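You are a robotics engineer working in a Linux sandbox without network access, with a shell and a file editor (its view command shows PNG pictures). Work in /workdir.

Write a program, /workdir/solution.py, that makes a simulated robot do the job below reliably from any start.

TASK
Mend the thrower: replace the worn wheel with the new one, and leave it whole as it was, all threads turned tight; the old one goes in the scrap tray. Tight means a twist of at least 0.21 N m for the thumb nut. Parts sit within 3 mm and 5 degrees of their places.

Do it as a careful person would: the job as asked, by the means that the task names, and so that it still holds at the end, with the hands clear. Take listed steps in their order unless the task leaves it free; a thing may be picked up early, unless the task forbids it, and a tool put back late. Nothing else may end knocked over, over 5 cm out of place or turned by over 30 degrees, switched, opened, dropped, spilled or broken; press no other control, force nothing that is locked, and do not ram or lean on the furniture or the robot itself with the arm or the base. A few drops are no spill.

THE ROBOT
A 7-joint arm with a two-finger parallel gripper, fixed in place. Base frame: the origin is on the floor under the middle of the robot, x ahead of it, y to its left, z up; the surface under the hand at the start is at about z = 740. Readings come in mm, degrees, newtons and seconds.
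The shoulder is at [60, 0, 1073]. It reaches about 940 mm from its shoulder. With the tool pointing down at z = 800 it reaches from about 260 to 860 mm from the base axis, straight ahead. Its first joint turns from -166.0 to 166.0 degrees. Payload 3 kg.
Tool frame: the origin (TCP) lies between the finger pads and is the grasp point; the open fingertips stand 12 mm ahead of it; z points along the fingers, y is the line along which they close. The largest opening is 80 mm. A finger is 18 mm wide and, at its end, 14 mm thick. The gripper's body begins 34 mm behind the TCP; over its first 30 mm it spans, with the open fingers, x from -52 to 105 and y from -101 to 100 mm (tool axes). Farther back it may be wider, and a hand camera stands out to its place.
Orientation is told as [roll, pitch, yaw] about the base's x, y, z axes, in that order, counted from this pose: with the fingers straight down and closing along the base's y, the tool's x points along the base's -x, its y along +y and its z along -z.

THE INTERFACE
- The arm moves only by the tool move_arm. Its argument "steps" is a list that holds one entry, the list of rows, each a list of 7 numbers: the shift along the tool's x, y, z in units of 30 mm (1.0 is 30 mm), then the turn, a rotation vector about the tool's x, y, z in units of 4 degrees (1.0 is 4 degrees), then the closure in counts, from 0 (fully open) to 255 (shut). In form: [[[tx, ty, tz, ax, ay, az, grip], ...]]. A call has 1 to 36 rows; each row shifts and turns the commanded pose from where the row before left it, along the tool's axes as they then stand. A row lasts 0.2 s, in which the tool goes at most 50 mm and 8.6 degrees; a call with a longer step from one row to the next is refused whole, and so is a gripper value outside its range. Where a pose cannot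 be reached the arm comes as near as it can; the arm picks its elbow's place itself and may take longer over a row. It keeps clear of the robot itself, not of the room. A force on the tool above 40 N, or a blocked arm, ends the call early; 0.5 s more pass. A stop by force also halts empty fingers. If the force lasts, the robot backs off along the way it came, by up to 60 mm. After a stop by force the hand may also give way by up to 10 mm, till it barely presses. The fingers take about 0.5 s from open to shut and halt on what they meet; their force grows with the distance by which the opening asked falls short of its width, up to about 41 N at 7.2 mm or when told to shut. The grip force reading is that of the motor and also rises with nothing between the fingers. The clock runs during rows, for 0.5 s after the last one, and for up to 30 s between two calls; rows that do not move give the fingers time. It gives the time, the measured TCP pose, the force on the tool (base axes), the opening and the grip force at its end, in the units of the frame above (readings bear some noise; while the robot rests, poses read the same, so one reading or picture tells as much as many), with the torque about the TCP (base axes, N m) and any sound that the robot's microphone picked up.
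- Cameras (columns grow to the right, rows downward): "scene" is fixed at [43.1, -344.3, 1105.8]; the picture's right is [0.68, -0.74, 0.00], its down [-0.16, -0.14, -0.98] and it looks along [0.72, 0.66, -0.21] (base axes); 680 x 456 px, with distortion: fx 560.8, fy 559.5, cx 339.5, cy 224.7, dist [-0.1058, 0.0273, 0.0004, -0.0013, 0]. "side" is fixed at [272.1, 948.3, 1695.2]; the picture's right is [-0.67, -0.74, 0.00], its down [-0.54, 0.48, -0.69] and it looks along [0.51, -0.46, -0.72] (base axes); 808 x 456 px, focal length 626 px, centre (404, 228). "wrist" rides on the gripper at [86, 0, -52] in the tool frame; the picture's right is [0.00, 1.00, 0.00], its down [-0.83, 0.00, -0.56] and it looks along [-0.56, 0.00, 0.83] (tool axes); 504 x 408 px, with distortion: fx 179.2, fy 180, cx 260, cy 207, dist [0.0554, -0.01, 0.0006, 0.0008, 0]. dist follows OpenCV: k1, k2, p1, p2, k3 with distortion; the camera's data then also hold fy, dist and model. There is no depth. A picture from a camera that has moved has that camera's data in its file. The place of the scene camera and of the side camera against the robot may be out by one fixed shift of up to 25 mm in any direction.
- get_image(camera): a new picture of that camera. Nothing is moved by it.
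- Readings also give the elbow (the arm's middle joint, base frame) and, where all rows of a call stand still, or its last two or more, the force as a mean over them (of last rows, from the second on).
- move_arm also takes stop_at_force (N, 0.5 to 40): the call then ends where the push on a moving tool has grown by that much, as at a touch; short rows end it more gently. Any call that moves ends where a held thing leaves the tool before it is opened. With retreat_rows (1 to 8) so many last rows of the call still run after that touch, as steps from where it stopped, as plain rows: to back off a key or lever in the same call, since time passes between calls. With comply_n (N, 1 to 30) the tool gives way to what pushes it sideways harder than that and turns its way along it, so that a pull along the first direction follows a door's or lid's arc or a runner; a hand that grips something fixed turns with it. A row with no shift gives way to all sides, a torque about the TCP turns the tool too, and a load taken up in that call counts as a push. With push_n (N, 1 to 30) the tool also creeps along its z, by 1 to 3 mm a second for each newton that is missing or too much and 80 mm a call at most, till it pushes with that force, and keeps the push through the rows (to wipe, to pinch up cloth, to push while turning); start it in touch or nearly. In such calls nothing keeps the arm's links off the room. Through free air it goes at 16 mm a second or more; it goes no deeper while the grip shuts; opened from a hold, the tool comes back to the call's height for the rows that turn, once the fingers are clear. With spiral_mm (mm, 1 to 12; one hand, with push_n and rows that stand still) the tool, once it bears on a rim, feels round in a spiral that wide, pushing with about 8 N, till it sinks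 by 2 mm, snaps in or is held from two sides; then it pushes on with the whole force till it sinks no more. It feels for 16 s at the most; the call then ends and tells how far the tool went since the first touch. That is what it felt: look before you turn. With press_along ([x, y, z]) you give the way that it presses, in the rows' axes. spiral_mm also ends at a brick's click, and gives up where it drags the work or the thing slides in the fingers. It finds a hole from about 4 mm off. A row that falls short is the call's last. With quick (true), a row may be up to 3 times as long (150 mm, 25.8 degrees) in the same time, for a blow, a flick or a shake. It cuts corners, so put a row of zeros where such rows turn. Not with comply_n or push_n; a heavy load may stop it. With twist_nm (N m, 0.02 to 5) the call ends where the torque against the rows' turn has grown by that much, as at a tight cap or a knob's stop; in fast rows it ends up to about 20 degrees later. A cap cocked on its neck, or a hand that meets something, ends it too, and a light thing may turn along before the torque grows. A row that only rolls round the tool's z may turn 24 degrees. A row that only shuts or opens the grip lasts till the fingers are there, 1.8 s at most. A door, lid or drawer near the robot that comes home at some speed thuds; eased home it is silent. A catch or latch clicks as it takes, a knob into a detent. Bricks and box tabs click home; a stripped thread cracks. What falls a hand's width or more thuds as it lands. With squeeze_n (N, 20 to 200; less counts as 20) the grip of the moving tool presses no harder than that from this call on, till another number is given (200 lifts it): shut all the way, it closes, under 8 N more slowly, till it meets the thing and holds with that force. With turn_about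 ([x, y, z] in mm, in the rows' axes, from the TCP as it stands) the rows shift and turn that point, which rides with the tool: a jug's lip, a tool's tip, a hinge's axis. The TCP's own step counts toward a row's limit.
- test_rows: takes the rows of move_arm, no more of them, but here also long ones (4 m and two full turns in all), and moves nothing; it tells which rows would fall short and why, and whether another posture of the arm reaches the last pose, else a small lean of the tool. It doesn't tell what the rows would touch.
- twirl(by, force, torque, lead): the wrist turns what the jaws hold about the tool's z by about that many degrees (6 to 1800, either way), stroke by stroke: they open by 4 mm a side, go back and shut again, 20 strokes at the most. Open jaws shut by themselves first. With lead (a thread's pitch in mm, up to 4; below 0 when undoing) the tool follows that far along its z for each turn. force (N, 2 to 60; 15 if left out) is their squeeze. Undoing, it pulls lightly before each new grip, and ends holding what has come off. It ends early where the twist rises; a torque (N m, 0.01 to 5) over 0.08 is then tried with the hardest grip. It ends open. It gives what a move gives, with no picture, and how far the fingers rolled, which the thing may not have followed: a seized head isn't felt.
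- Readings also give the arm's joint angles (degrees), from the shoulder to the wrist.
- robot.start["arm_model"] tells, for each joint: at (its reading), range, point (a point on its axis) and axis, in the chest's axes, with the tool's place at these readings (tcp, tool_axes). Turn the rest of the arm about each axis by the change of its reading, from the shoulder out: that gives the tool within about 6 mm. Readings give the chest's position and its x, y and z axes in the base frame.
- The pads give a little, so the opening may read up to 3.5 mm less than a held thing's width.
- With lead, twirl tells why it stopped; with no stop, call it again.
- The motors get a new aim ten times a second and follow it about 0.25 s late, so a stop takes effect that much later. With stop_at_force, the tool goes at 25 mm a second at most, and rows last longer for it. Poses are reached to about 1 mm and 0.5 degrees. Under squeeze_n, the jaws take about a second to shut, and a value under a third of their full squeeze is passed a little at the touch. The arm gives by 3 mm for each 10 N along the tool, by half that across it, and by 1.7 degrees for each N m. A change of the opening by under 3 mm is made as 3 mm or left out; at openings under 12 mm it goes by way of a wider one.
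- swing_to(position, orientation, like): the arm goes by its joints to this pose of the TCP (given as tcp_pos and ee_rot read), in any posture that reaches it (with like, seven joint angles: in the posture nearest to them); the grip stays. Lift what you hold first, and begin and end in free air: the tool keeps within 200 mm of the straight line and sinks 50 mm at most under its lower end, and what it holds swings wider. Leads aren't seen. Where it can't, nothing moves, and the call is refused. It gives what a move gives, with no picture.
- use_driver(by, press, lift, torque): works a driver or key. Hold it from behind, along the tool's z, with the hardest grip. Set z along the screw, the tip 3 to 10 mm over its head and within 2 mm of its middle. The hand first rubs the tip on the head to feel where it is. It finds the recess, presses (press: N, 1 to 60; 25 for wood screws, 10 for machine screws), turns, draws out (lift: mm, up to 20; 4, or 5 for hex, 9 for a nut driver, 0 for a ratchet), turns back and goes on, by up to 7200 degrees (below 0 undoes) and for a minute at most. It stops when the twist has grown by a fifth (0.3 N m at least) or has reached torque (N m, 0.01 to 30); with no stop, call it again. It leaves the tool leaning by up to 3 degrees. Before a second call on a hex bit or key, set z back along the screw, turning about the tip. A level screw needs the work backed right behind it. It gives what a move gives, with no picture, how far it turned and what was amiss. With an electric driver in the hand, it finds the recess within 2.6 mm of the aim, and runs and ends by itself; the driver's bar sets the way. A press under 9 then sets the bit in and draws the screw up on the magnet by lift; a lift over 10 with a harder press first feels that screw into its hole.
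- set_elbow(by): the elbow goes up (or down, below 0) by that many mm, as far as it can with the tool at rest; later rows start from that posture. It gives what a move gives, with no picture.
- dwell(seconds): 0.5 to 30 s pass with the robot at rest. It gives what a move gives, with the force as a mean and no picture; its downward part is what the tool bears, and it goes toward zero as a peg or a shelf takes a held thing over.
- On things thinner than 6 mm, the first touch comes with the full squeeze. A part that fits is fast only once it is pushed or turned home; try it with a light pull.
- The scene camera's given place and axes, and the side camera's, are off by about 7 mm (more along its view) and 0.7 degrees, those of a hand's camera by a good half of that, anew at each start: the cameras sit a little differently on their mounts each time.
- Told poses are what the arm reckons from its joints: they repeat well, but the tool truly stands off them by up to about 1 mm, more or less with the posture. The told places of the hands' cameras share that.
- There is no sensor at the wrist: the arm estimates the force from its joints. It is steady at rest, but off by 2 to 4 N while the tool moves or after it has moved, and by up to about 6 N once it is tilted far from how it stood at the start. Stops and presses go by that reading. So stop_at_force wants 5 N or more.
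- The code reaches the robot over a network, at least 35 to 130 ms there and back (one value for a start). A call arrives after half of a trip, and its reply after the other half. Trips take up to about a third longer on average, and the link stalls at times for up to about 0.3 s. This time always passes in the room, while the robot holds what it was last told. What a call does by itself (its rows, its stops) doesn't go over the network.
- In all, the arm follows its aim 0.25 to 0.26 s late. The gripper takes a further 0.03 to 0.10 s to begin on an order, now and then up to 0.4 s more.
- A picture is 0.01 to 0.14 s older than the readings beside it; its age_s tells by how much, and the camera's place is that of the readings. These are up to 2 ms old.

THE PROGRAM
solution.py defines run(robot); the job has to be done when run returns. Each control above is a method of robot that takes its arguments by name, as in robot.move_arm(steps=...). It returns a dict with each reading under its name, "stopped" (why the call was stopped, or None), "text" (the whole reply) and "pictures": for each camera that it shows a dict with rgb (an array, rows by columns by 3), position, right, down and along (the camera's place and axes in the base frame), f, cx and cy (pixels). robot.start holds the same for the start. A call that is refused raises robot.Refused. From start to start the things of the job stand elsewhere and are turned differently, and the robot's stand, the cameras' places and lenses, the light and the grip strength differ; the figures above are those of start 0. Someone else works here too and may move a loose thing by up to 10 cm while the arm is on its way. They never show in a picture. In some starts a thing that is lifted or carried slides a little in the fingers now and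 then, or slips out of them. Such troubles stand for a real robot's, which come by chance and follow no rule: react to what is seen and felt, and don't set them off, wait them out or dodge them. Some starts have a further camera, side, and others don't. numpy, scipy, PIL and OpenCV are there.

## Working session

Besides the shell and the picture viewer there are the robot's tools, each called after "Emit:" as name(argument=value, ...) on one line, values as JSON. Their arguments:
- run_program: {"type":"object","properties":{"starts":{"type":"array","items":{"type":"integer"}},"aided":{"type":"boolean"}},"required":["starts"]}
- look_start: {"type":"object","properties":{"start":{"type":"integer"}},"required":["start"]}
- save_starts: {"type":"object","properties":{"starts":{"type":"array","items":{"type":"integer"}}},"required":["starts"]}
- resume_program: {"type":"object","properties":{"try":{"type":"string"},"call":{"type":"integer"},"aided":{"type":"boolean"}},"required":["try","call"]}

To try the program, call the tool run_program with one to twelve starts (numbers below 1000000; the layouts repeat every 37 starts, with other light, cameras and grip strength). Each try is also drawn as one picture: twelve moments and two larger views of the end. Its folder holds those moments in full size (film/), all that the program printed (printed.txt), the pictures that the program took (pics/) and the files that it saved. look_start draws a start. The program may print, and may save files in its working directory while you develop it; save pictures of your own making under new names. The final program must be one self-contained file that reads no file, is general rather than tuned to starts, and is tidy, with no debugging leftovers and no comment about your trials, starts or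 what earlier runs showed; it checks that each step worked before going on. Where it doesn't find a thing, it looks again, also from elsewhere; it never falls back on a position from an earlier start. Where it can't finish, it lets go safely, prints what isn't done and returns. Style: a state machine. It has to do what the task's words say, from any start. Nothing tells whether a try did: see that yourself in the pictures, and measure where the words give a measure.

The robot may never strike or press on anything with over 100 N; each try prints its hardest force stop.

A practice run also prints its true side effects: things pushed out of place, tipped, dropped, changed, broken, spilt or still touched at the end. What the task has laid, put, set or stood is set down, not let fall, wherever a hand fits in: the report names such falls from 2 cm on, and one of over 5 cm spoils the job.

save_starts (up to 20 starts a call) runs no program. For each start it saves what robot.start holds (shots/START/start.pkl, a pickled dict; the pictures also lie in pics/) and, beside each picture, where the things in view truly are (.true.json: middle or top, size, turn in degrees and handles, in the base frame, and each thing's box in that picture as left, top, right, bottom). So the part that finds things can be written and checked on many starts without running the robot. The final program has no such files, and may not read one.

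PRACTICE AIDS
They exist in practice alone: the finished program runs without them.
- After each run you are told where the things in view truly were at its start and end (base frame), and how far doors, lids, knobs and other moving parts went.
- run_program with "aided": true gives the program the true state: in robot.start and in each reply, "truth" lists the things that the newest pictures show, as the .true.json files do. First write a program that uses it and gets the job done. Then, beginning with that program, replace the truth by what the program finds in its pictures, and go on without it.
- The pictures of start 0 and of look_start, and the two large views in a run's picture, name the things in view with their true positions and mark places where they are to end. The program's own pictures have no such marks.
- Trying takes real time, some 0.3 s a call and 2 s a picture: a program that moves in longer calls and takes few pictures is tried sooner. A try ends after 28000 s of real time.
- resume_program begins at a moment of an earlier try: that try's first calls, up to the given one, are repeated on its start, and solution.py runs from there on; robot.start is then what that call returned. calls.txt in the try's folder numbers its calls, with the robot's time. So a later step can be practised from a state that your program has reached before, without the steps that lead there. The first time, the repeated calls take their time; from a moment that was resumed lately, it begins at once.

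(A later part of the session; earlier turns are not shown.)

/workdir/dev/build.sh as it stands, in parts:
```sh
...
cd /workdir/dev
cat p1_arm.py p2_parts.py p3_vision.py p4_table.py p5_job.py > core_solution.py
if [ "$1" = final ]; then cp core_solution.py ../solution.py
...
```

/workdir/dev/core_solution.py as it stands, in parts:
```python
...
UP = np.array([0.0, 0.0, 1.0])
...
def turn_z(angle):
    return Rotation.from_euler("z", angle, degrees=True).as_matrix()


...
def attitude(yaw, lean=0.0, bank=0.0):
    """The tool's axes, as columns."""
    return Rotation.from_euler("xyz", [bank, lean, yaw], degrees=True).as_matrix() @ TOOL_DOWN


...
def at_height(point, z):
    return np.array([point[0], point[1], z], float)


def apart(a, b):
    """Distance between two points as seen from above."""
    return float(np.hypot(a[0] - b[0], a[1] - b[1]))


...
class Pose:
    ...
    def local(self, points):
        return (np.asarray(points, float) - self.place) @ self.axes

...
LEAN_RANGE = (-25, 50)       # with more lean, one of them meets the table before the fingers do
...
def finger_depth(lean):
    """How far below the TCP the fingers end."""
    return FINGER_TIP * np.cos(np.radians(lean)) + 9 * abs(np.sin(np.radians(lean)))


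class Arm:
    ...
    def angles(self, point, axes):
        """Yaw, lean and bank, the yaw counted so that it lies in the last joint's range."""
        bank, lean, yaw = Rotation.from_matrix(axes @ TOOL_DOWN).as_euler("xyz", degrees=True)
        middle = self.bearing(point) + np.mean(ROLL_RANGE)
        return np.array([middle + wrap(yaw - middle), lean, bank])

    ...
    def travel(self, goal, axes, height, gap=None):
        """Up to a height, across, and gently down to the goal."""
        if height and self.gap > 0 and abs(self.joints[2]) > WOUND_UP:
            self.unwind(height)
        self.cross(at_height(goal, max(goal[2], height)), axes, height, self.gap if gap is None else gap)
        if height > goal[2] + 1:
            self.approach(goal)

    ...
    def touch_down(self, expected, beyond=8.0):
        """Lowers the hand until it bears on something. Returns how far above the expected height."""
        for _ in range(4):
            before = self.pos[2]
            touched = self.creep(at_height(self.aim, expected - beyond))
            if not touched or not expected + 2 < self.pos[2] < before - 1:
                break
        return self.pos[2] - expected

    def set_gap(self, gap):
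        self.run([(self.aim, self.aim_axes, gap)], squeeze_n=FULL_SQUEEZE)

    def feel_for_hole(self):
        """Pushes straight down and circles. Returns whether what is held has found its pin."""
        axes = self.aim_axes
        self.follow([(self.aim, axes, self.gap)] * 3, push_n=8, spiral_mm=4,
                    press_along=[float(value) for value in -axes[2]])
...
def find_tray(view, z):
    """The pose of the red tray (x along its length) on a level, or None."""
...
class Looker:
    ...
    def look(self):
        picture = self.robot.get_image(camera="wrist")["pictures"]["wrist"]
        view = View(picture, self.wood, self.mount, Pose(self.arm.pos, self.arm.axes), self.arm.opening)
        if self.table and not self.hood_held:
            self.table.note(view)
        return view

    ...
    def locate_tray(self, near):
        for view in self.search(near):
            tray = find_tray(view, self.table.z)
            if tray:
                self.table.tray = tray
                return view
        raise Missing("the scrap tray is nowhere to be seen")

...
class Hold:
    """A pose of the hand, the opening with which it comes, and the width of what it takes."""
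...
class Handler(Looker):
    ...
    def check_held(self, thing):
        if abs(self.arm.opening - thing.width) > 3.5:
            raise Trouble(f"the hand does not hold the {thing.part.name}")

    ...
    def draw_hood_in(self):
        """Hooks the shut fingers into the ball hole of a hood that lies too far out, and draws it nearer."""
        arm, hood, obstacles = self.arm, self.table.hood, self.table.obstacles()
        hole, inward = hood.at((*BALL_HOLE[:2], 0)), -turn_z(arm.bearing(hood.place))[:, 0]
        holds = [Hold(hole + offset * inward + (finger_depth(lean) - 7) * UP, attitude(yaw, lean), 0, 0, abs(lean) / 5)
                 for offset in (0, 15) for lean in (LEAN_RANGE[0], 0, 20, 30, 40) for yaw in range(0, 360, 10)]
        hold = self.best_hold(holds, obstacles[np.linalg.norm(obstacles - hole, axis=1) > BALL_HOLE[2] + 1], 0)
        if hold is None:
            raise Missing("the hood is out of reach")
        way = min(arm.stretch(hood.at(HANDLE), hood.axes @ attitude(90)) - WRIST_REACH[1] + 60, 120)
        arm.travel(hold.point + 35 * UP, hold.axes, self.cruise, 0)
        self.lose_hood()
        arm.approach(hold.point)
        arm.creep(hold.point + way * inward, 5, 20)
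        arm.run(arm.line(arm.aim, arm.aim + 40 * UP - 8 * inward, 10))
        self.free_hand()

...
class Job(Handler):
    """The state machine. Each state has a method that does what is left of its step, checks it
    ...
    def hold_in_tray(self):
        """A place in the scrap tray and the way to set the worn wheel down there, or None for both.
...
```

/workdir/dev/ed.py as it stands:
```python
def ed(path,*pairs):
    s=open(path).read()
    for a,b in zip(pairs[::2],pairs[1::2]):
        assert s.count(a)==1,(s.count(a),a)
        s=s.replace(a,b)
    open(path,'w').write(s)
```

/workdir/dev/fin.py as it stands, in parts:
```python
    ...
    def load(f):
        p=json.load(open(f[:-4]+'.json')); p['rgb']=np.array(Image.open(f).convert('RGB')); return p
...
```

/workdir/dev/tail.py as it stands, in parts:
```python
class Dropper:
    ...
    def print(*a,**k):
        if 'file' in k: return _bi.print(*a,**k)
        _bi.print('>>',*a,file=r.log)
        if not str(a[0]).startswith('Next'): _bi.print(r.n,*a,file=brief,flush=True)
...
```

Emit:
run_program(starts=[27,6,13,16,29], aided=true)

```text
start 27: the program ran to its end; ended at 421 s after 132 calls; force stops 0; side effects: none; picture: runs/036_start27/film.png
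truly, at the start (base frame, mm): drive wheel middle [700.0, 407.0, 809.0], turned -90.0 degrees; brass spacer middle [700.0, 407.0, 827.0], turned -90.0 degrees; new wheel middle [608.0, 226.0, 754.0], turned -91.0 degrees; blue hood middle [725.0, 350.0, 831.0], turned -90.0 degrees; thumb nut middle [781.0, 422.0, 867.0], turned -90.0 degrees; thumb nut middle [781.0, 278.0, 867.0], turned -90.0 degrees; worn wheel middle [700.0, 293.0, 809.0], turned -90.0 degrees; thrower scrap top [690.0, 79.0, 744.0], turned -49.0 degrees
truly, at the end (base frame, mm): drive wheel middle [700.0, 407.0, 809.0], turned -90.0 degrees; brass spacer middle [700.0, 407.0, 827.0], turned -90.0 degrees; new wheel middle [608.0, 226.0, 754.0], turned -91.0 degrees; brass spacer middle [700.0, 293.0, 827.0], turned -90.0 degrees; blue hood middle [930.0, -134.0, 788.0], turned -88.0 degrees; shaft cap middle [700.0, 407.0, 839.0], turned -90.0 degrees; shaft cap middle [700.0, 293.0, 839.0], turned -90.0 degrees; thumb nut middle [555.0, 440.0, 752.0], turned -152.0 degrees; thumb nut middle [535.0, 340.0, 752.0], turned -122.0 degrees; worn wheel middle [700.0, 293.0, 809.0], turned -90.0 degrees; thrower scrap top [690.0, 79.0, 744.0], turned -49.0 degrees; tennis ball middle [1067.0, -135.0, 776.0], turned -89.0 degrees; tennis ball middle [1070.0, -50.0, 776.0], turned -88.0 degrees; scrap tray middle [690.0, 79.0, 755.0], turned -49.0 degrees; green ball tray middle [1106.0, -89.0, 765.0], turned -88.0 degrees; tennis ball middle [1143.0, -163.0, 776.0], turned -89.0 degrees

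start 6: the program ran to its end; ended at 438 s after 142 calls; force stops 0; side effects: none; picture: runs/036_start6/film.png
truly, at the start (base frame, mm): drive wheel middle [700.0, 457.0, 809.0], turned -90.0 degrees; new wheel middle [783.0, 194.0, 754.0], turned 90.0 degrees; blue hood middle [725.0, 400.0, 831.0], turned -90.0 degrees; thumb nut middle [781.0, 472.0, 867.0], turned -90.0 degrees; thumb nut middle [781.0, 328.0, 867.0], turned -90.0 degrees; thrower scrap top [657.0, 150.0, 744.0], turned -80.0 degrees; scrap tray middle [657.0, 150.0, 755.0], turned -80.0 degrees
truly, at the end (base frame, mm): new wheel middle [783.0, 194.0, 754.0], turned 90.0 degrees; brass spacer middle [700.0, 343.0, 827.0], turned -90.0 degrees; blue hood middle [945.0, -39.0, 788.0], turned -90.0 degrees; shaft cap middle [700.0, 343.0, 839.0], turned -90.0 degrees; thumb nut middle [555.0, 489.0, 752.0], turned -137.0 degrees; thumb nut middle [535.0, 389.0, 752.0], turned -135.0 degrees; worn wheel middle [700.0, 343.0, 809.0], turned -90.0 degrees; thrower scrap top [657.0, 150.0, 744.0], turned -80.0 degrees; tennis ball middle [1082.0, -85.0, 776.0], turned -90.0 degrees; tennis ball middle [1086.0, 0.0, 776.0], turned -90.0 degrees; scrap tray middle [657.0, 150.0, 755.0], turned -80.0 degrees; green ball tray middle [1122.0, -40.0, 765.0], turned -90.0 degrees; tennis ball middle [1157.0, -115.0, 776.0], turned -90.0 degrees; tennis ball middle [1161.0, 41.0, 776.0], turned -90.0 degrees; tennis ball middle [1172.0, -34.0, 776.0], turned -90.0 degrees

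start 13: the program ran to its end; ended at 350 s after 133 calls; force stops 0; side effects: none; picture: runs/036_start13/film.png
truly, at the start (base frame, mm): drive wheel middle [650.0, 357.0, 809.0], turned -90.0 degrees; new wheel middle [570.0, 31.0, 754.0], turned -121.0 degrees; blue hood middle [675.0, 300.0, 831.0], turned -90.0 degrees; thumb nut middle [731.0, 372.0, 867.0], turned -90.0 degrees; thumb nut middle [731.0, 228.0, 867.0], turned -90.0 degrees; worn wheel middle [650.0, 243.0, 809.0], turned -90.0 degrees; thrower scrap top [765.0, -120.0, 744.0], turned -90.0 degrees
truly, at the end (base frame, mm): drive wheel middle [650.0, 357.0, 809.0], turned -90.0 degrees; new wheel middle [570.0, 31.0, 754.0], turned -121.0 degrees; blue hood middle [505.0, 625.0, 788.0], turned -90.0 degrees; thumb nut middle [484.0, 389.0, 752.0], turned 82.0 degrees; thumb nut middle [487.0, 289.0, 752.0], turned -109.0 degrees; thrower scrap top [765.0, -120.0, 744.0], turned -90.0 degrees

start 16: the program ran to its end; ended at 375 s after 149 calls; force stops 0; side effects: none; picture: runs/036_start16/film.png
truly, at the start (base frame, mm): new wheel middle [745.0, 24.0, 754.0], turned -140.0 degrees; blue hood middle [625.0, 300.0, 831.0], turned -90.0 degrees; thumb nut middle [681.0, 372.0, 867.0], turned -90.0 degrees; thumb nut middle [681.0, 228.0, 867.0], turned -90.0 degrees; thrower scrap top [715.0, -120.0, 744.0], turned -90.0 degrees
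truly, at the end (base frame, mm): drive wheel middle [600.0, 357.0, 809.0], turned -90.0 degrees; brass spacer middle [600.0, 357.0, 827.0], turned -90.0 degrees; new wheel middle [745.0, 24.0, 754.0], turned -140.0 degrees; brass spacer middle [600.0, 243.0, 827.0], turned -90.0 degrees; blue hood middle [485.0, 641.0, 788.0], turned -90.0 degrees; shaft cap middle [600.0, 357.0, 839.0], turned -90.0 degrees; shaft cap middle [600.0, 243.0, 839.0], turned -90.0 degrees; thumb nut middle [436.0, 209.0, 752.0], turned 18.0 degrees; thumb nut middle [434.0, 310.0, 752.0], turned -121.0 degrees; worn wheel middle [600.0, 243.0, 809.0], turned -90.0 degrees; thrower scrap top [715.0, -120.0, 744.0], turned -90.0 degrees; ball thrower leaflet middle [884.0, 681.0, 873.0], turned -87.0 degrees

start 29: the program ran to its end; ended at 326 s after 126 calls; force stops 0; side effects: none; picture: runs/036_start29/film.png
truly, at the start (base frame, mm): drive wheel middle [419.0, 571.0, 809.0], turned -45.0 degrees; new wheel middle [692.0, 271.0, 754.0], turned -137.0 degrees; blue hood middle [477.0, 548.0, 831.0], turned -45.0 degrees; thumb nut middle [466.0, 639.0, 867.0], turned -45.0 degrees; thumb nut middle [568.0, 537.0, 867.0], turned -45.0 degrees; worn wheel middle [500.0, 490.0, 809.0], turned -45.0 degrees; thrower scrap top [682.0, 466.0, 744.0], turned 122.0 degrees
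truly, at the end (base frame, mm): drive wheel middle [419.0, 571.0, 809.0], turned -45.0 degrees; brass spacer middle [419.0, 571.0, 827.0], turned -45.0 degrees; new wheel middle [692.0, 271.0, 754.0], turned -137.0 degrees; brass spacer middle [500.0, 490.0, 827.0], turned -45.0 degrees; blue hood middle [276.0, 828.0, 788.0], turned -45.0 degrees; shaft cap middle [419.0, 571.0, 839.0], turned -45.0 degrees; shaft cap middle [500.0, 490.0, 839.0], turned -45.0 degrees; thumb nut middle [408.0, 338.0, 752.0], turned 86.0 degrees; thumb nut middle [348.0, 419.0, 752.0], turned -50.0 degrees; worn wheel middle [500.0, 490.0, 809.0], turned -45.0 degrees; thrower scrap top [682.0, 466.0, 744.0], turned 122.0 degrees; ball thrower leaflet middle [455.0, 1032.0, 873.0], turned -29.0 degrees
```

```bash
cd /workdir/dev; for s in 27 6 13 16 29; do echo == $s; cut -c1-130 ../runs/036_start$s/brief.txt | tail -n +2; grep "draw_hood\|blue hood" ../runs/036_start$s/log.txt | tail -n +2 | sed 's/PIC.*\(blue hood[^;]*\).*/\1/' | cut -c1-170; done; grep "scrap_wheel" ../runs/035_start215/log.txt | head -12 | cut -c1-200
```

```text
== 27
120 == pushed
126 That did not work: the hood is out of reach.
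128 That did not work: the hood is out of reach.
130 That did not work: the hood is out of reach.
132 Not done: have the thumb nuts at hand; tell which wheel is worn; pull the shaft cap off; take the spacer off; put the worn whe
132 thrower (array([725.68, 349.27, 855.9 ]), 0.11) mount [ 1.81  2.77 -1.84 -0.08  0.31 -0.25] clock [ 833. -120. 1021.] 132
104 lift_hood/park_hood/carry_hood/held_hood/look blue hood [726.0, 349.0, 936.0] y-90 t0
107 lift_hood/park_hood/carry_hood/held_hood/look blue hood [824.0, -135.0, 838.0] y-90 t0
113 lift_hood/park_hood/release_hood/look blue hood [826.0, -135.0, 788.0] y-90 t0
122 gather_nuts/take_hood/look blue hood [930.0, -134.0, 788.0] y-88 t0
== 6
130 == pushed
136 That did not work: the hood is out of reach.
138 That did not work: the hood is out of reach.
140 That did not work: the hood is out of reach.
142 Not done: have the thumb nuts at hand; tell which wheel is worn; pull the shaft cap off; take the spacer off; put the worn whe
142 thrower (array([724.61, 400.1 , 855.5 ]), 0.16) mount [ 1.68 -3.9   6.   -0.14  0.21 -0.08] clock [ 842.  -35. 1020.] 142
114 lift_hood/park_hood/carry_hood/held_hood/look blue hood [725.0, 400.0, 936.0] y-90 t0
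117 lift_hood/park_hood/carry_hood/held_hood/look blue hood [840.0, -41.0, 839.0] y-90 t1
123 lift_hood/park_hood/release_hood/look blue hood [840.0, -40.0, 788.0] y-90 t0
132 gather_nuts/take_hood/look blue hood [945.0, -39.0, 788.0] y-90 t0
== 13
100 == pushed
133 == hood fetched
133 The thrower is mended.
133 thrower (array([676.14, 299.79, 855.8 ]), 0.52) mount [ 2.52 -0.94 -2.57 -0.16  0.93 -0.53] clock [492. 626. 917.] 133
84 lift_hood/park_hood/carry_hood/held_hood/look blue hood [676.0, 300.0, 936.0] y-89 t0
87 lift_hood/park_hood/carry_hood/held_hood/look blue hood [505.0, 624.0, 837.0] y-90 t0
93 lift_hood/park_hood/release_hood/look blue hood [505.0, 625.0, 788.0] y-90 t0
102 gather_nuts/take_hood/look blue hood [508.0, 729.0, 788.0] y-95 t0
107 r_nuts/take_hood/draw_hood_in/travel/cross/glide 300.3 12 p 540.8 713.2 901.5 r -0.1 -25.0 80.1 F -2.4 -1.5 0.1 Mz -0.14 op 0.0 16.5  
108 uts/take_hood/draw_hood_in/travel/approach/creep 302.9 10 p 541.5 713.1 856.2 r -0.1 -24.9 80.1 F -1.6 -1.5 -0.1 Mz 0.0 op 0.0 16.5 stop=12.0  
109 ather_nuts/take_hood/draw_hood_in/approach/creep 305.2 8 p 541.1 713.3 820.9 r -0.1 -24.9 80.1 F -1.4 -1.8 0.1 Mz 0.08 op 0.0 16.7 stop=12.0  
110 gather_nuts/take_hood/draw_hood_in/creep 310.6 24 p 479.9 615.8 821.7 r 0.0 -24.9 80.1 F -1.0 -0.9 1.5 Mz 0.04 op 0.0 16.2 stop=20  
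111 gather_nuts/take_hood/draw_hood_in 312.2 5 p 484.2 623.0 861.2 r -0.1 -24.9 80.1 F -2.7 -0.9 -0.6 Mz -0.23 op 0.0 16.6  
112 er_nuts/take_hood/draw_hood_in/free_hand/set_gap 313.2 1 p 484.1 623.1 861.2 r -0.1 -24.9 80.1 F -2.7 -0.8 -0.7 Mz -0.22 op 13.9 0.0 sque=200  
113 ather_nuts/take_hood/draw_hood_in/free_hand/rise 316.6 14 p 484.2 623.1 1020.8 r -0.1 -24.9 80.1 F -1.6 -1.2 -1.3 Mz -0.04 op 13.9 0.2  
115 d/locate_hood/search/look_down_on/look_from/look blue hood [452.0, 643.0, 788.0] y-100 t0
124 gather_nuts/park_hood/carry_hood/held_hood/look blue hood [453.0, 643.0, 936.0] y-99 t0
127 gather_nuts/park_hood/carry_hood/held_hood/look blue hood [506.0, 625.0, 838.0] y-90 t0
== 16
104 == pushed
  STOP 127 gather_nuts/take_hood/approach/creep stopped in row 12: the held thing left the tool; the commanded pose is now the mea
127 That did not work: the arm was stopped in row 12: the held thing left the tool.
149 == hood fetched
149 The thrower is mended.
149 thrower (array([625.62, 298.71, 854.6 ]), -0.03) mount [-0.82  1.61 -0.42  0.45 -0.07 -0.08] clock [471. 639. 916.] 149
88 lift_hood/park_hood/carry_hood/held_hood/look blue hood [626.0, 299.0, 936.0] y-90 t0
91 lift_hood/park_hood/carry_hood/held_hood/look blue hood [485.0, 640.0, 838.0] y-90 t0
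97 lift_hood/park_hood/release_hood/look blue hood [485.0, 640.0, 788.0] y-90 t0
106 gather_nuts/take_hood/look blue hood [488.0, 744.0, 788.0] y-95 t0
111 r_nuts/take_hood/draw_hood_in/travel/cross/glide 307.5 12 p 521.6 726.5 899.8 r 0.2 -24.9 80.0 F 0.7 2.2 -1.4 Mz 0.03 op 0.0 29.0  
112 uts/take_hood/draw_hood_in/travel/approach/creep 310.1 10 p 521.3 726.3 854.8 r 0.2 -24.9 80.0 F 0.3 1.1 -0.9 Mz 0.05 op 0.0 29.5 stop=12.0  
113 ather_nuts/take_hood/draw_hood_in/approach/creep 312.3 8 p 521.2 726.8 819.5 r 0.2 -24.8 80.0 F 0.4 0.9 0.2 Mz 0.04 op 0.0 29.5 stop=12.0  
114 gather_nuts/take_hood/draw_hood_in/creep 317.8 24 p 461.6 624.4 821.1 r 0.3 -24.9 79.9 F 2.1 1.4 1.4 Mz 0.04 op 0.0 29.6 stop=20  
115 gather_nuts/take_hood/draw_hood_in 319.4 5 p 465.3 630.8 860.0 r 0.2 -24.8 80.0 F 0.5 -0.5 -1.5 Mz 0.06 op 0.0 29.5  
116 er_nuts/take_hood/draw_hood_in/free_hand/set_gap 320.4 1 p 465.4 631.1 860.4 r 0.2 -24.8 80.0 F 1.2 -0.5 -2.1 Mz 0.05 op 13.9 0.0 sque=200  
117 ather_nuts/take_hood/draw_hood_in/free_hand/rise 323.8 14 p 465.7 630.7 1020.6 r 0.2 -24.8 80.0 F 0.1 0.3 -1.1 Mz -0.01 op 13.9 0.1  
119 d/locate_hood/search/look_down_on/look_from/look blue hood [433.0, 655.0, 788.0] y-102 t0
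131 d/locate_hood/search/look_down_on/look_from/look blue hood [420.0, 656.0, 788.0] y-102 t0
140 gather_nuts/park_hood/carry_hood/held_hood/look blue hood [421.0, 655.0, 935.0] y-101 t0
143 gather_nuts/park_hood/carry_hood/held_hood/look blue hood [486.0, 639.0, 839.0] y-90 t0
149 gather_nuts/park_hood/release_hood/look blue hood [485.0, 641.0, 788.0] y-90 t0
== 29
  STOP 83 lift_hood/take_hood/approach/creep stopped in row 7: the held thing left the tool; the commanded pose is now the measure
83 That did not work: the arm was stopped in row 7: the held thing left the tool.
114 == pushed
120 That did not work: the hood is out of reach.
122 That did not work: the hood is out of reach.
124 That did not work: the hood is out of reach.
126 Not done: have the thumb nuts at hand; tell which wheel is worn; pull the shaft cap off; take the spacer off; put the worn whe
126 thrower (array([477.61, 548.41, 855.7 ]), 45.11) mount [-2.61 -0.99 -2.52  0.05  0.15 -0.1 ] clock [ 256.  754. 1020.] 126
87 d/locate_hood/search/look_down_on/look_from/look blue hood [478.0, 548.0, 831.0] y-45 t0
98 lift_hood/park_hood/carry_hood/held_hood/look blue hood [479.0, 549.0, 937.0] y-45 t0
101 lift_hood/park_hood/carry_hood/held_hood/look blue hood [202.0, 752.0, 838.0] y-45 t0
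107 lift_hood/park_hood/release_hood/look blue hood [202.0, 753.0, 788.0] y-45 t0
116 gather_nuts/take_hood/look blue hood [276.0, 828.0, 788.0] y-45 t0
148 scrap_wheel/fetch/pick_up/take_off_shaft/rise 452.6 5 p 600.5 392.8 878.5 r 0.2 -0.1 -0.3 F -2.0 0.4 0.2 Mz 0.22 op 56.1 44.9  
149 scrap_wheel/travel/cross/glide 456.6 17 p 536.9 179.1 900.9 r -0.1 24.8 109.9 F -1.0 1.9 -1.3 Mz 0.16 op 56.1 44.7  
150 scrap_wheel/look PIC worn wheel [538.0, 177.0, 894.0] y20 t25
151 scrap_wheel/travel/cross/glide 457.9 2 p 541.4 169.1 900.9 r -0.1 24.8 109.8 F 0.4 0.7 -0.9 Mz 0.13 op 56.1 45.0  
152 scrap_wheel/look PIC worn wheel [542.0, 167.0, 894.0] y20 t25
155 scrap_wheel/travel/cross/glide 464.7 13 p 536.9 179.1 900.9 r 0.2 25.3 110.0 F -0.4 0.7 -1.1 Mz 0.39 op 56.1 44.8  
156 scrap_wheel/look PIC 
157 scrap_wheel/travel/cross/glide 465.9 2 p 541.6 169.5 900.9 r -0.2 25.0 109.9 F -1.2 1.4 -1.5 Mz 0.39 op 56.1 44.7  
158 scrap_wheel/look PIC worn wheel [543.0, 167.0, 894.0] y20 t25
181 scrap_wheel/fetch/pick_up/travel/cross/glide 515.7 6 p 416.9 658.1 900.7 r 0.0 0.1 -170.0 F -1.8 0.7 0.6 Mz 0.23 op 73.9 0.0  
182 scrap_wheel/fetch/pick_up/travel/approach/creep 519.2 15 p 416.8 658.1 827.2 r 0.0 0.1 -169.9 F 0.2 -0.8 0.2 Mz 0.2 op 73.9 0.0 stop=12.0  
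183 scrap_wheel/fetch/pick_up/sees/look PIC 
```

```bash
cd /workdir/dev; python pick.py 3 0.8 035_start215:150,035_start215:152,035_start215:154; python - <<'E'
from ed import ed
ed('p5_job.py',
'''        for _ in range(4):
            expected = table.tray
            ground, hold = self.hold_in_tray()
            if hold is None:
                self.locate_tray(expected.place)
                continue
            arm.travel(at_height(hold.point, self.cruise), hold.axes, self.cruise)
            self.check_held(wheel)
            table.tray = find_tray(self.look(), table.z) or expected
            if table.tray is expected:
                self.locate_tray(expected.place)
            elif apart(table.tray.place, expected.place) < 10:
                break
''','''        confirmed = False        # by a picture from higher up, in which the wheel hides none of the tray
        for _ in range(4):
            expected, (ground, hold) = table.tray.place, self.hold_in_tray()
            if hold:
                arm.travel(at_height(hold.point, self.cruise), hold.axes, self.cruise)
                self.check_held(wheel)
                tray = table.tray if confirmed else find_tray(self.look(), table.z)
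                if tray and apart(tray.place, expected) < 10:
                    break
            self.locate_tray(expected)
            confirmed = apart(table.tray.place, expected) < 6
''',
'''        """Hooks the shut fingers into the ball hole of a hood that lies too far out, and draws it nearer."""
''','''        """Draws a hood that lies too far out nearer, with the shut fingers in its ball hole or behind its handle."""
''',
'''        holds = [Hold(hole + offset * inward + (finger_depth(lean) - 7) * UP, attitude(yaw, lean), 0, 0, abs(lean) / 5)
                 for offset in (0, 15) for lean in (LEAN_RANGE[0], 0, 20, 30, 40) for yaw in range(0, 360, 10)]
''','''        holds = [Hold(hole + offset * inward + (finger_depth(lean) + tips) * UP, attitude(yaw, lean), 0, 0,
                      cost=abs(lean) / 5 + 3 * tips)
                 for offset, tips in ((0, -7), (15, -7), (15, 8), (25, 8))
                 for lean in (LEAN_RANGE[0], 0, 20, 30, 40, LEAN_RANGE[1]) for yaw in range(0, 360, 10)]
''')
E
./build.sh; cat > t29.py <<'E'
import pickle,numpy as np
from core_solution import *
T=pickle.load(open('data/tables.pkl','rb'))
class Stop(Exception): pass
for lay,p,yaw in ((27,(930,-134),2),(27,(893,-185),0),(6,(945,-39),0),(29,(276,828),45),(13,(508,729),-5),(27,(880,-100),90),(27,(880,-100),180)):
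    run,t,arm=T[lay]; j=Job.__new__(Job); j.arm=arm; j.table=t; j.failed=[]
    t.hood=Pose(at_height(p,t.z+72),turn_z(yaw))
    def tr(goal,axes,*a): print(lay,p,t.hood.local(goal-35*UP).round(),arm.angles(goal,axes).round()); raise Stop
    arm.travel=tr
    try: j.draw_hood_in()
    except Stop: pass
    except Missing as e: print(lay,p,e)
E
python t29.py
```

```text
27 (930, -134) [15.  5. 23.] [180.  40.   0.]
27 (893, -185) [25.  3.  8.] [170.  30.   0.]
6 (945, -39) the hood is out of reach
29 (276, 828) [27. -8.  8.] [240.  30.   0.]
13 (508, 729) [ 33. -13.   8.] [ 80. -25.   0.]
27 (880, -100) [40.  0.  7.] [150.  20.   0.]
27 (880, -100) [40.  0.  5.] [140.   0.   0.]Traceback (most recent call last):
  File "/workdir/dev/pick.py", line 6, in <module>
    run,cs=a.split(':'); P={i:p for i,c,p,o,l in pics(run)}
    ^^^^^^
ValueError: too many values to unpack (expected 2)
```

View /tmp/a.png

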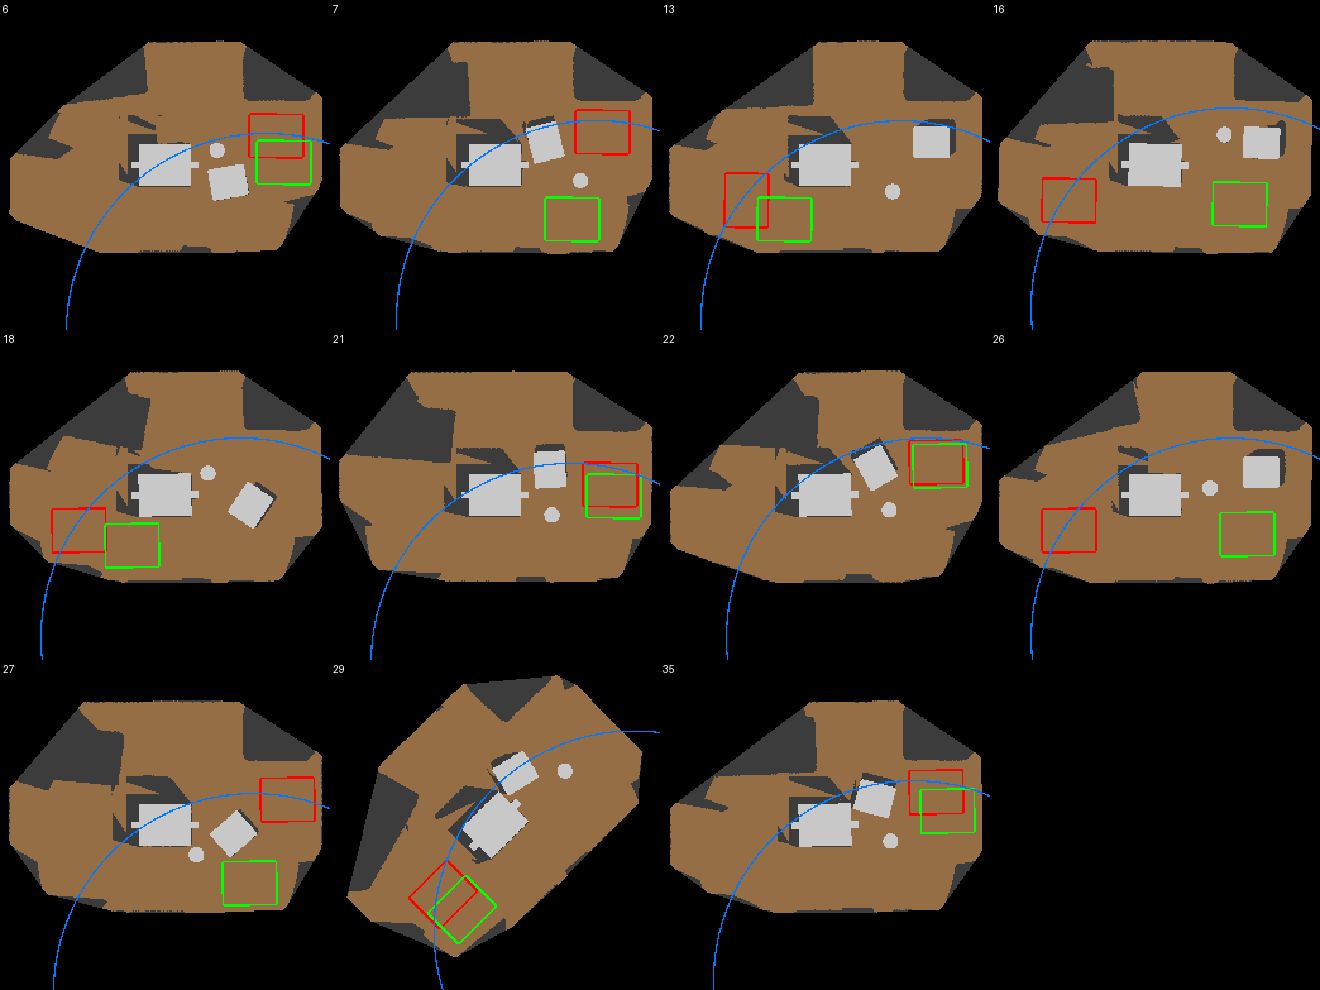

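```bash
cd /workdir; ls; ls dev; cat dev/drops.py; cat dev/build.sh; wc -l dev/p*.py
```

```text
dev
pics
runs
shots
solution.py
start0
base.py
build.sh
cm.py
collect.py
core_solution.py
data
dbg.py
drops.py
ds
dv.py
e1.py
e10.py
e2.py
e3.py
e4.py
e5.py
e6.py
e7.py
e8.py
e9.py
ed.py
elb.py
ext.py
fin.py
fk.py
harness.py
hv.py
lg.sh
mk.py
mont.py
mp.py
onw.py
ortho.py
p1_arm.py
p1_old.py
p2_parts.py
p3_vision.py
p4_table.py
p5_job.py
pick.py
probe.py
pv.py
rs.py
slides.py
sm.py
snap
sv.py
t1.py
t10.py
t11.py
t12.py
t13.py
t14.py
t15.py
t16.py
t17.py
t18.py
t19.py
t2.py
t20.py
t21.py
t22.py
t23.py
t24.py
t25.py
t26.py
t27.py
t28.py
t29.py
t3.py
t4.py
t5.py
t6.py
t7.py
t8.py
t9.py
tail.py
tri.py
v1
v2
v3
v4
x1.py
zoom.py
SEED=3
TORTURE=0
CHANCE=0
NEAR=0
EARLY=0
DROPS={}
SPARE_REACH=(20,)
class Job(Job):
    def gather_nuts(s):
        a,t=s.arm,s.table
        if not getattr(s,'pushed',0):
            s.pushed=1; h=t.hood; out=turn_z(a.bearing(h.place))[:,0]
            ax=h.axes[:,0] if abs(h.axes[:,0]@out)>0.7 else h.axes[:,1]; d=28 if abs(h.axes[:,0]@out)>0.7 else 55
            ax=ax*np.sign(ax@out); p=h.at(HANDLE)-d*ax+12*UP
            axes=next(x for x in [attitude(heading(ax)+180,30),attitude(heading(ax),-25),attitude(heading(ax)+180,40)] if a.reaches(p+75*ax,x) or a.reaches(p+55*ax,x))
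            a.travel(p+40*UP,axes,s.cruise,0); a.approach(p); a.creep(p+112*ax,5,20); a.run(a.line(a.aim,a.aim-10*ax+40*UP,10)); s.free_hand()
            print('== pushed')
        s.take_hood(); s.park_hood(); print('== hood fetched')
        return State.DONE
#!/bin/bash
# usage: build.sh [final | TRY CALL]
cd /workdir/dev
cat p1_arm.py p2_parts.py p3_vision.py p4_table.py p5_job.py > core_solution.py
if [ "$1" = final ]; then cp core_solution.py ../solution.py
else (cat core_solution.py harness.py; if [ -n "$1" ]; then echo "REPLAY,UPTO='$1',$2"; else echo "REPLAY,UPTO=None,0"; fi; cat drops.py tail.py) > ../solution.py; fi
python -m py_compile ../solution.py && rm -rf ../__pycache__
   325 dev/p1_arm.py
   134 dev/p1_old.py
   150 dev/p2_parts.py
   384 dev/p3_vision.py
   156 dev/p4_table.py
   967 dev/p5_job.py
     8 dev/pick.py
    35 dev/probe.py
     7 dev/pv.py
  2166 total
```

```bash
cd /workdir/dev; cat p1_arm.py
```

```text
"""Mend the ball thrower: swap the worn wheel for the new one and close it up again.

Lengths are in mm, angles in degrees, forces in N. A "yaw" of the hand is its turn about the
vertical; a "lean" tips it about the closing line of the fingers so that its camera rises;
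a "bank" tips that line itself.
"""
from contextlib import suppress
from dataclasses import dataclass, replace
from enum import Enum
from functools import cached_property
from itertools import product

import cv2
import numpy as np
from scipy import ndimage
from scipy.optimize import least_squares, minimize
from scipy.spatial.transform import Rotation


class Trouble(Exception):
    """A step did not work; the state machine decides what follows."""


class Missing(Trouble):
    """A thing cannot be found, or cannot be taken where it lies."""


# ---------------------------------------------------------------------------- geometry
UP = np.array([0.0, 0.0, 1.0])
TOOL_DOWN = np.diag([-1.0, 1.0, -1.0])


def turn_z(angle):
    return Rotation.from_euler("z", angle, degrees=True).as_matrix()


def turn_by(vector):
    return Rotation.from_rotvec(vector, degrees=True).as_matrix()


def attitude(yaw, lean=0.0, bank=0.0):
    """The tool's axes, as columns."""
    return Rotation.from_euler("xyz", [bank, lean, yaw], degrees=True).as_matrix() @ TOOL_DOWN


def unit(vector):
    return vector / np.linalg.norm(vector)


def heading(vector):
    return float(np.degrees(np.arctan2(vector[1], vector[0])))


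def wrap(angle, period=360.0):
    return (angle + period / 2) % period - period / 2


def at_height(point, z):
    return np.array([point[0], point[1], z], float)


def apart(a, b):
    """Distance between two points as seen from above."""
    return float(np.hypot(a[0] - b[0], a[1] - b[1]))


def ring(radius, z=0.0, count=32):
    angles = np.linspace(0, 2 * np.pi, count, endpoint=False)
    return np.stack([radius * np.cos(angles), radius * np.sin(angles), np.full(count, z)], 1)


@dataclass
class Pose:
    place: np.ndarray
    axes: np.ndarray

    def at(self, local):
        return self.place + np.asarray(local, float) @ self.axes.T

    def local(self, points):
        return (np.asarray(points, float) - self.place) @ self.axes

    def angle_to(self, other):
        return float(np.degrees(Rotation.from_matrix(self.axes.T @ other.axes).magnitude()))

    @property
    def yaw(self):
        return heading(self.axes[:, 0])

    @property
    def tilt(self):
        return float(np.degrees(np.arccos(np.clip(self.axes[2, 2], -1, 1))))


# ---------------------------------------------------------------------------- the arm
TABLE_ABOUT = 740.0
FINGER_TIP = 12.0            # the fingertips stand this far ahead of the TCP
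WIDE_OPEN = 80.0
FULL_SQUEEZE = 200
TOUCH, BUMP = 7.0, 12.0      # growth of force that counts as a touch, and as something in the way
# The hand as boxes in the tool's frame that are open to the back: x from, x to, half width, front.
HAND_BOXES = [(-22, 22, 102, -33), (-33, 33, 104, -54), (-53, 0, 22, -42),   # body
              (74, 107, 22, -48), (0, 100, 16, -64), (-80, 60, 75, -105)]    # camera, its stalk, flange
LEAN_RANGE = (-25, 50)       # with more lean, one of them meets the table before the fingers do
UPPER_ARM, FOREARM, FOREARM_KINK = 326.6, 392.8, 12.1
WRIST_BACK, WRIST_SIDE = 207.0, 88.0     # from the TCP to the centre of the wrist
WRIST_RADIUS, WRIST_PLATE = 62.0, 100.0  # the wrist's bulk, and how far it goes on to one side
WRIST_REACH = (215.0, 708.0)             # the wrist is kept at such distances from the shoulder
ROLL_RANGE = (-100.0, 215.0)             # what the last joint allows, with some help from the elbow
WOUND_UP = 70.0                          # a turn of the upper arm beyond which it does not come back by itself


def finger_depth(lean):
    """How far below the TCP the fingers end."""
    return FINGER_TIP * np.cos(np.radians(lean)) + 9 * abs(np.sin(np.radians(lean)))


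class Arm:
    """Moves the tool through poses given in the base frame and keeps the last readings."""

    def __init__(self, robot):
        self.robot = robot
        start = robot.start
        self.shoulder = np.add(start["chest position"], start["arm_model"]["point"][1])
        self.gap = WIDE_OPEN
        self.sounds = ""
        self._read(start)
        self.aim, self.aim_axes = self.pos.copy(), self.axes.copy()

    def _read(self, reply):
        self.pos = np.array(reply["tcp_pos"], float)
        self.axes = attitude(*reply["ee_rot"][::-1])
        self.opening = reply["opening"]
        self.twist, self.joints = reply["moment"][2], reply["joint angles"]
        short = "at the end of its reach" if "out of reach" in reply["text"] else ""
        self.stopped, _, sequel = (reply["stopped"] or short).partition(";")
        self.keeps_line = "row's line" in sequel
        self.sounds += str(reply.get("heard", ""))

    # ------------------------------------------------------------------------ its shape
    def bearing(self, point):
        return heading(point - self.shoulder)

    def angles(self, point, axes):
        """Yaw, lean and bank, the yaw counted so that it lies in the last joint's range."""
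        bank, lean, yaw = Rotation.from_matrix(axes @ TOOL_DOWN).as_euler("xyz", degrees=True)
        middle = self.bearing(point) + np.mean(ROLL_RANGE)
        return np.array([middle + wrap(yaw - middle), lean, bank])

    @property
    def yaw(self):
        return self.angles(self.aim, self.aim_axes)[0]

    def wrist(self, point, axes):
        """With the elbow up: the centre of the wrist, the axis about which it bends, and its bend."""
        along = axes[:, 2]
        flange = point - WRIST_BACK * along
        left = side = unit(np.cross(UP, flange - self.shoulder))
        for _ in range(3):
            centre = flange - WRIST_SIDE * unit(np.cross(along, side))
            length = np.linalg.norm(centre - self.shoulder)
            dip = np.arccos(min((length ** 2 + FOREARM ** 2 - UPPER_ARM ** 2) / (2 * length * FOREARM), 1))
            forearm = turn_by(left * (np.degrees(dip) + FOREARM_KINK)) @ (centre - self.shoulder) / length
            side = np.cross(forearm, along) + 0.1 * left
            side = unit(side - along * (side @ along)) * np.sign(side @ left)
        return centre, side, np.degrees(np.arctan2(np.cross(forearm, along) @ side, forearm @ along))

    def stretch(self, point, axes):
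        return np.linalg.norm(self.wrist(point, axes)[0] - self.shoulder)

    def reaches(self, point, axes):
        centre, side, bend = self.wrist(point, axes)
        roll = -np.degrees(np.arctan2(side @ axes[:, 0], side @ axes[:, 1]))
        return bool(WRIST_REACH[0] <= np.linalg.norm(centre - self.shoulder) <= WRIST_REACH[1]
                    and abs(wrap(roll - np.mean(ROLL_RANGE))) <= np.ptp(ROLL_RANGE) / 2
                    and (bend > 8 or axes[2, 2] < -0.99)
                    and centre[2] + min(WRIST_PLATE * side[2], 0) > TABLE_ABOUT + WRIST_RADIUS + 10)

    def within_reach(self, point, axes):
        """The point, drawn towards the robot as far as the arm's length demands."""
        inward = -turn_z(self.bearing(point))[:, 0]
        for _ in range(100):
            if self.stretch(point, axes) <= WRIST_REACH[1] + 4:
                break
            point = point + 4 * inward
        return point

    def clearance(self, obstacles, point, axes, gap, inner=0.0):
        """How far hand and wrist stay from obstacles at a pose; below zero where they meet them.
        The fingers need the room from a gap down to an inner one."""
        x, y, z = Pose(point, axes).local(obstacles).T
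        y = np.abs(y)
        beyond = [np.max([low - x, x - high, y - half, z - front], 0) for low, high, half, front in HAND_BOXES]
        outer = gap / 2 + 15 + 0.45 * np.maximum(-z, 0)
        beyond.append(np.max([np.abs(x) - 10, inner / 2 - y, y - outer, z - FINGER_TIP], 0))
        centre, side, _ = self.wrist(point, axes)
        on_axis = centre + np.clip((obstacles - centre) @ side, 0, WRIST_PLATE)[:, None] * side
        return float(np.min(beyond + [np.linalg.norm(obstacles - on_axis, axis=1) - WRIST_RADIUS], initial=100.0))

    # ------------------------------------------------------------------------ its moves
    def follow(self, poses, **options):
        """Runs rows through each (position, axes, gap). Returns whether the last one was reached."""
        rows, ends = [], []
        pos, axes = self.aim, self.aim_axes
        for goal, goal_axes, gap in poses:
            turn = Rotation.from_matrix(axes.T @ goal_axes).as_rotvec(degrees=True)
            shift = goal - pos
            only_rolls = np.linalg.norm(shift) + np.linalg.norm(turn[:2]) < 1e-6
            count = int(max(np.linalg.norm(turn) / (23.9 if only_rolls else 8.5), np.linalg.norm(shift) / 49)) + 1
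            for _ in range(count):
                row = np.r_[axes.T @ shift / count / 30, turn / count / 4, 255 * (1 - gap / WIDE_OPEN)]
                rows.append([round(float(value), 7) for value in row])
                pos, axes = pos + shift / count, axes @ turn_by(turn / count)
                ends.append((pos, axes, gap))
        for first in range(0, len(rows), 36):
            origin = self.aim
            self._read(self.robot.move_arm(steps=[rows[first:first + 36]], **options))
            self.aim, self.aim_axes, self.gap = ends[first:first + 36][-1]
            if self.keeps_line:
                line = (self.aim - origin) / max(np.linalg.norm(self.aim - origin), 1e-6)
                self.aim = origin + line * ((self.pos - origin) @ line)
            elif self.stopped or "push_n" in options:
                self.aim, self.aim_axes = self.pos.copy(), self.axes.copy()
            if self.stopped:
                return False
        return True

    def run(self, poses, **options):
        """Like follow, for a way on which nothing should stop the hand."""
        if not self.follow(poses, **options):
            raise Trouble(f"the arm was {self.stopped}")

    def glide(self, poses):
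        """Like run, through free air. The known aim is drawn towards the readings, so it cannot drift."""
        for way in (poses, []):
            self.run(way + poses[-1:])
            miss = self.pos - self.aim
            lag = Rotation.from_matrix(self.aim_axes.T @ self.axes).as_rotvec(degrees=True)
            error = max(np.linalg.norm(miss) / 4, np.linalg.norm(lag) / 1.5)
            share = 0.3 if error < 1 else 1.0
            self.aim, self.aim_axes = self.aim + share * miss, self.aim_axes @ turn_by(share * lag)
            if share < 1:
                break
        if error > 4:
            raise Trouble("the arm fell short of its goal")

    def unwind(self, height):
        """High above the table, brings an arm that has wound itself up back to its plain posture."""
        bearing = self.bearing(self.aim)
        self.cross(self.shoulder + turn_z(bearing) @ (480, 0, 20), attitude(bearing + 45), height, self.gap)
        with suppress(self.robot.Refused):
            self._read(self.robot.swing_to(position=self.pos.tolist(), orientation=[0.0, 0.0, bearing],
                                           like=[bearing, 0.0, 0.0, 120.0, 0.0, 60.0, 0.0]))
            self.aim, self.aim_axes = self.pos.copy(), self.axes.copy()

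    def line(self, start, goal, step, axes=None, gap=None):
        """Poses along a straight line, in an attitude that stays."""
        axes, gap = self.aim_axes if axes is None else axes, self.gap if gap is None else gap
        count = int(np.linalg.norm(goal - start) / step) + 1
        return [(self.within_reach(point, axes), axes, gap) for point in np.linspace(start, goal, count + 1)[1:]]

    def sweep(self, point, first, last, lean, gap):
        """Poses that turn the hand about the vertical through a point, from one yaw to another."""
        count = int(abs(last - first) / (8.4 if lean else 23.8)) + 1
        return [(point, attitude(yaw, lean), gap) for yaw in np.linspace(first, last, count + 1)[1:]]

    def cross(self, end, axes, height, gap):
        """Up to a height and on to a pose. Steep leans are kept for the ends of the way."""
        poses = self.line(self.aim, at_height(self.aim, height), 30) if height > self.aim[2] + 1 else []
        poses += poses[-1:]
        start = poses[-1][0] if poses else self.aim
        first, last = self.angles(self.aim, self.aim_axes), self.angles(end, axes)
        eased = [angles * (1, -8 < angles[1] < 32, 1) for angles in (first, last)]
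        stops = np.hstack([[start, start, end, end], [first, *eased, last]])
        for here, there in zip(stops, stops[1:]):
            shift, turn = np.linalg.norm((there - here).reshape(2, 3), axis=1)
            count = int(np.ceil(max(shift / (35 if gap else 22), turn / 8.3)))
            for stop in np.linspace(here, there, count + 1)[1:]:
                poses.append((self.within_reach(stop[:3], attitude(*stop[3:])), attitude(*stop[3:]), gap))
        self.glide(poses or [(end, axes, gap)])

    def travel(self, goal, axes, height, gap=None):
        """Up to a height, across, and gently down to the goal."""
        if height and self.gap > 0 and abs(self.joints[2]) > WOUND_UP:
            self.unwind(height)
        self.cross(at_height(goal, max(goal[2], height)), axes, height, self.gap if gap is None else gap)
        if height > goal[2] + 1:
            self.approach(goal)

    def rise(self, by, step=8):
        self.run(self.line(self.aim, self.aim + by * UP, step))

    def creep(self, goal, step=2.5, force=TOUCH):
        """Goes slowly along a straight line. Returns whether a touch stopped the hand."""
        if self.follow(self.line(self.aim, goal, step), stop_at_force=force):
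            return False
        if "force" not in self.stopped:
            raise Trouble(f"the arm was {self.stopped}")
        return True

    def approach(self, goal, short=2.5, force=BUMP):
        """Goes carefully along a straight line on which nothing should be in the way."""
        for _ in range(2):
            if not self.creep(goal, 5, force) or np.linalg.norm(self.pos - goal) < short:
                return
        raise Trouble("something is in the hand's way")

    def touch_down(self, expected, beyond=8.0):
        """Lowers the hand until it bears on something. Returns how far above the expected height."""
        for _ in range(4):
            before = self.pos[2]
            touched = self.creep(at_height(self.aim, expected - beyond))
            if not touched or not expected + 2 < self.pos[2] < before - 1:
                break
        return self.pos[2] - expected

    def set_gap(self, gap):
        self.run([(self.aim, self.aim_axes, gap)], squeeze_n=FULL_SQUEEZE)

    def feel_for_hole(self):
        """Pushes straight down and circles. Returns whether what is held has found its pin."""
        axes = self.aim_axes
        self.follow([(self.aim, axes, self.gap)] * 3, push_n=8, spiral_mm=4,
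                    press_along=[float(value) for value in -axes[2]])
        return "sank" in self.stopped
```

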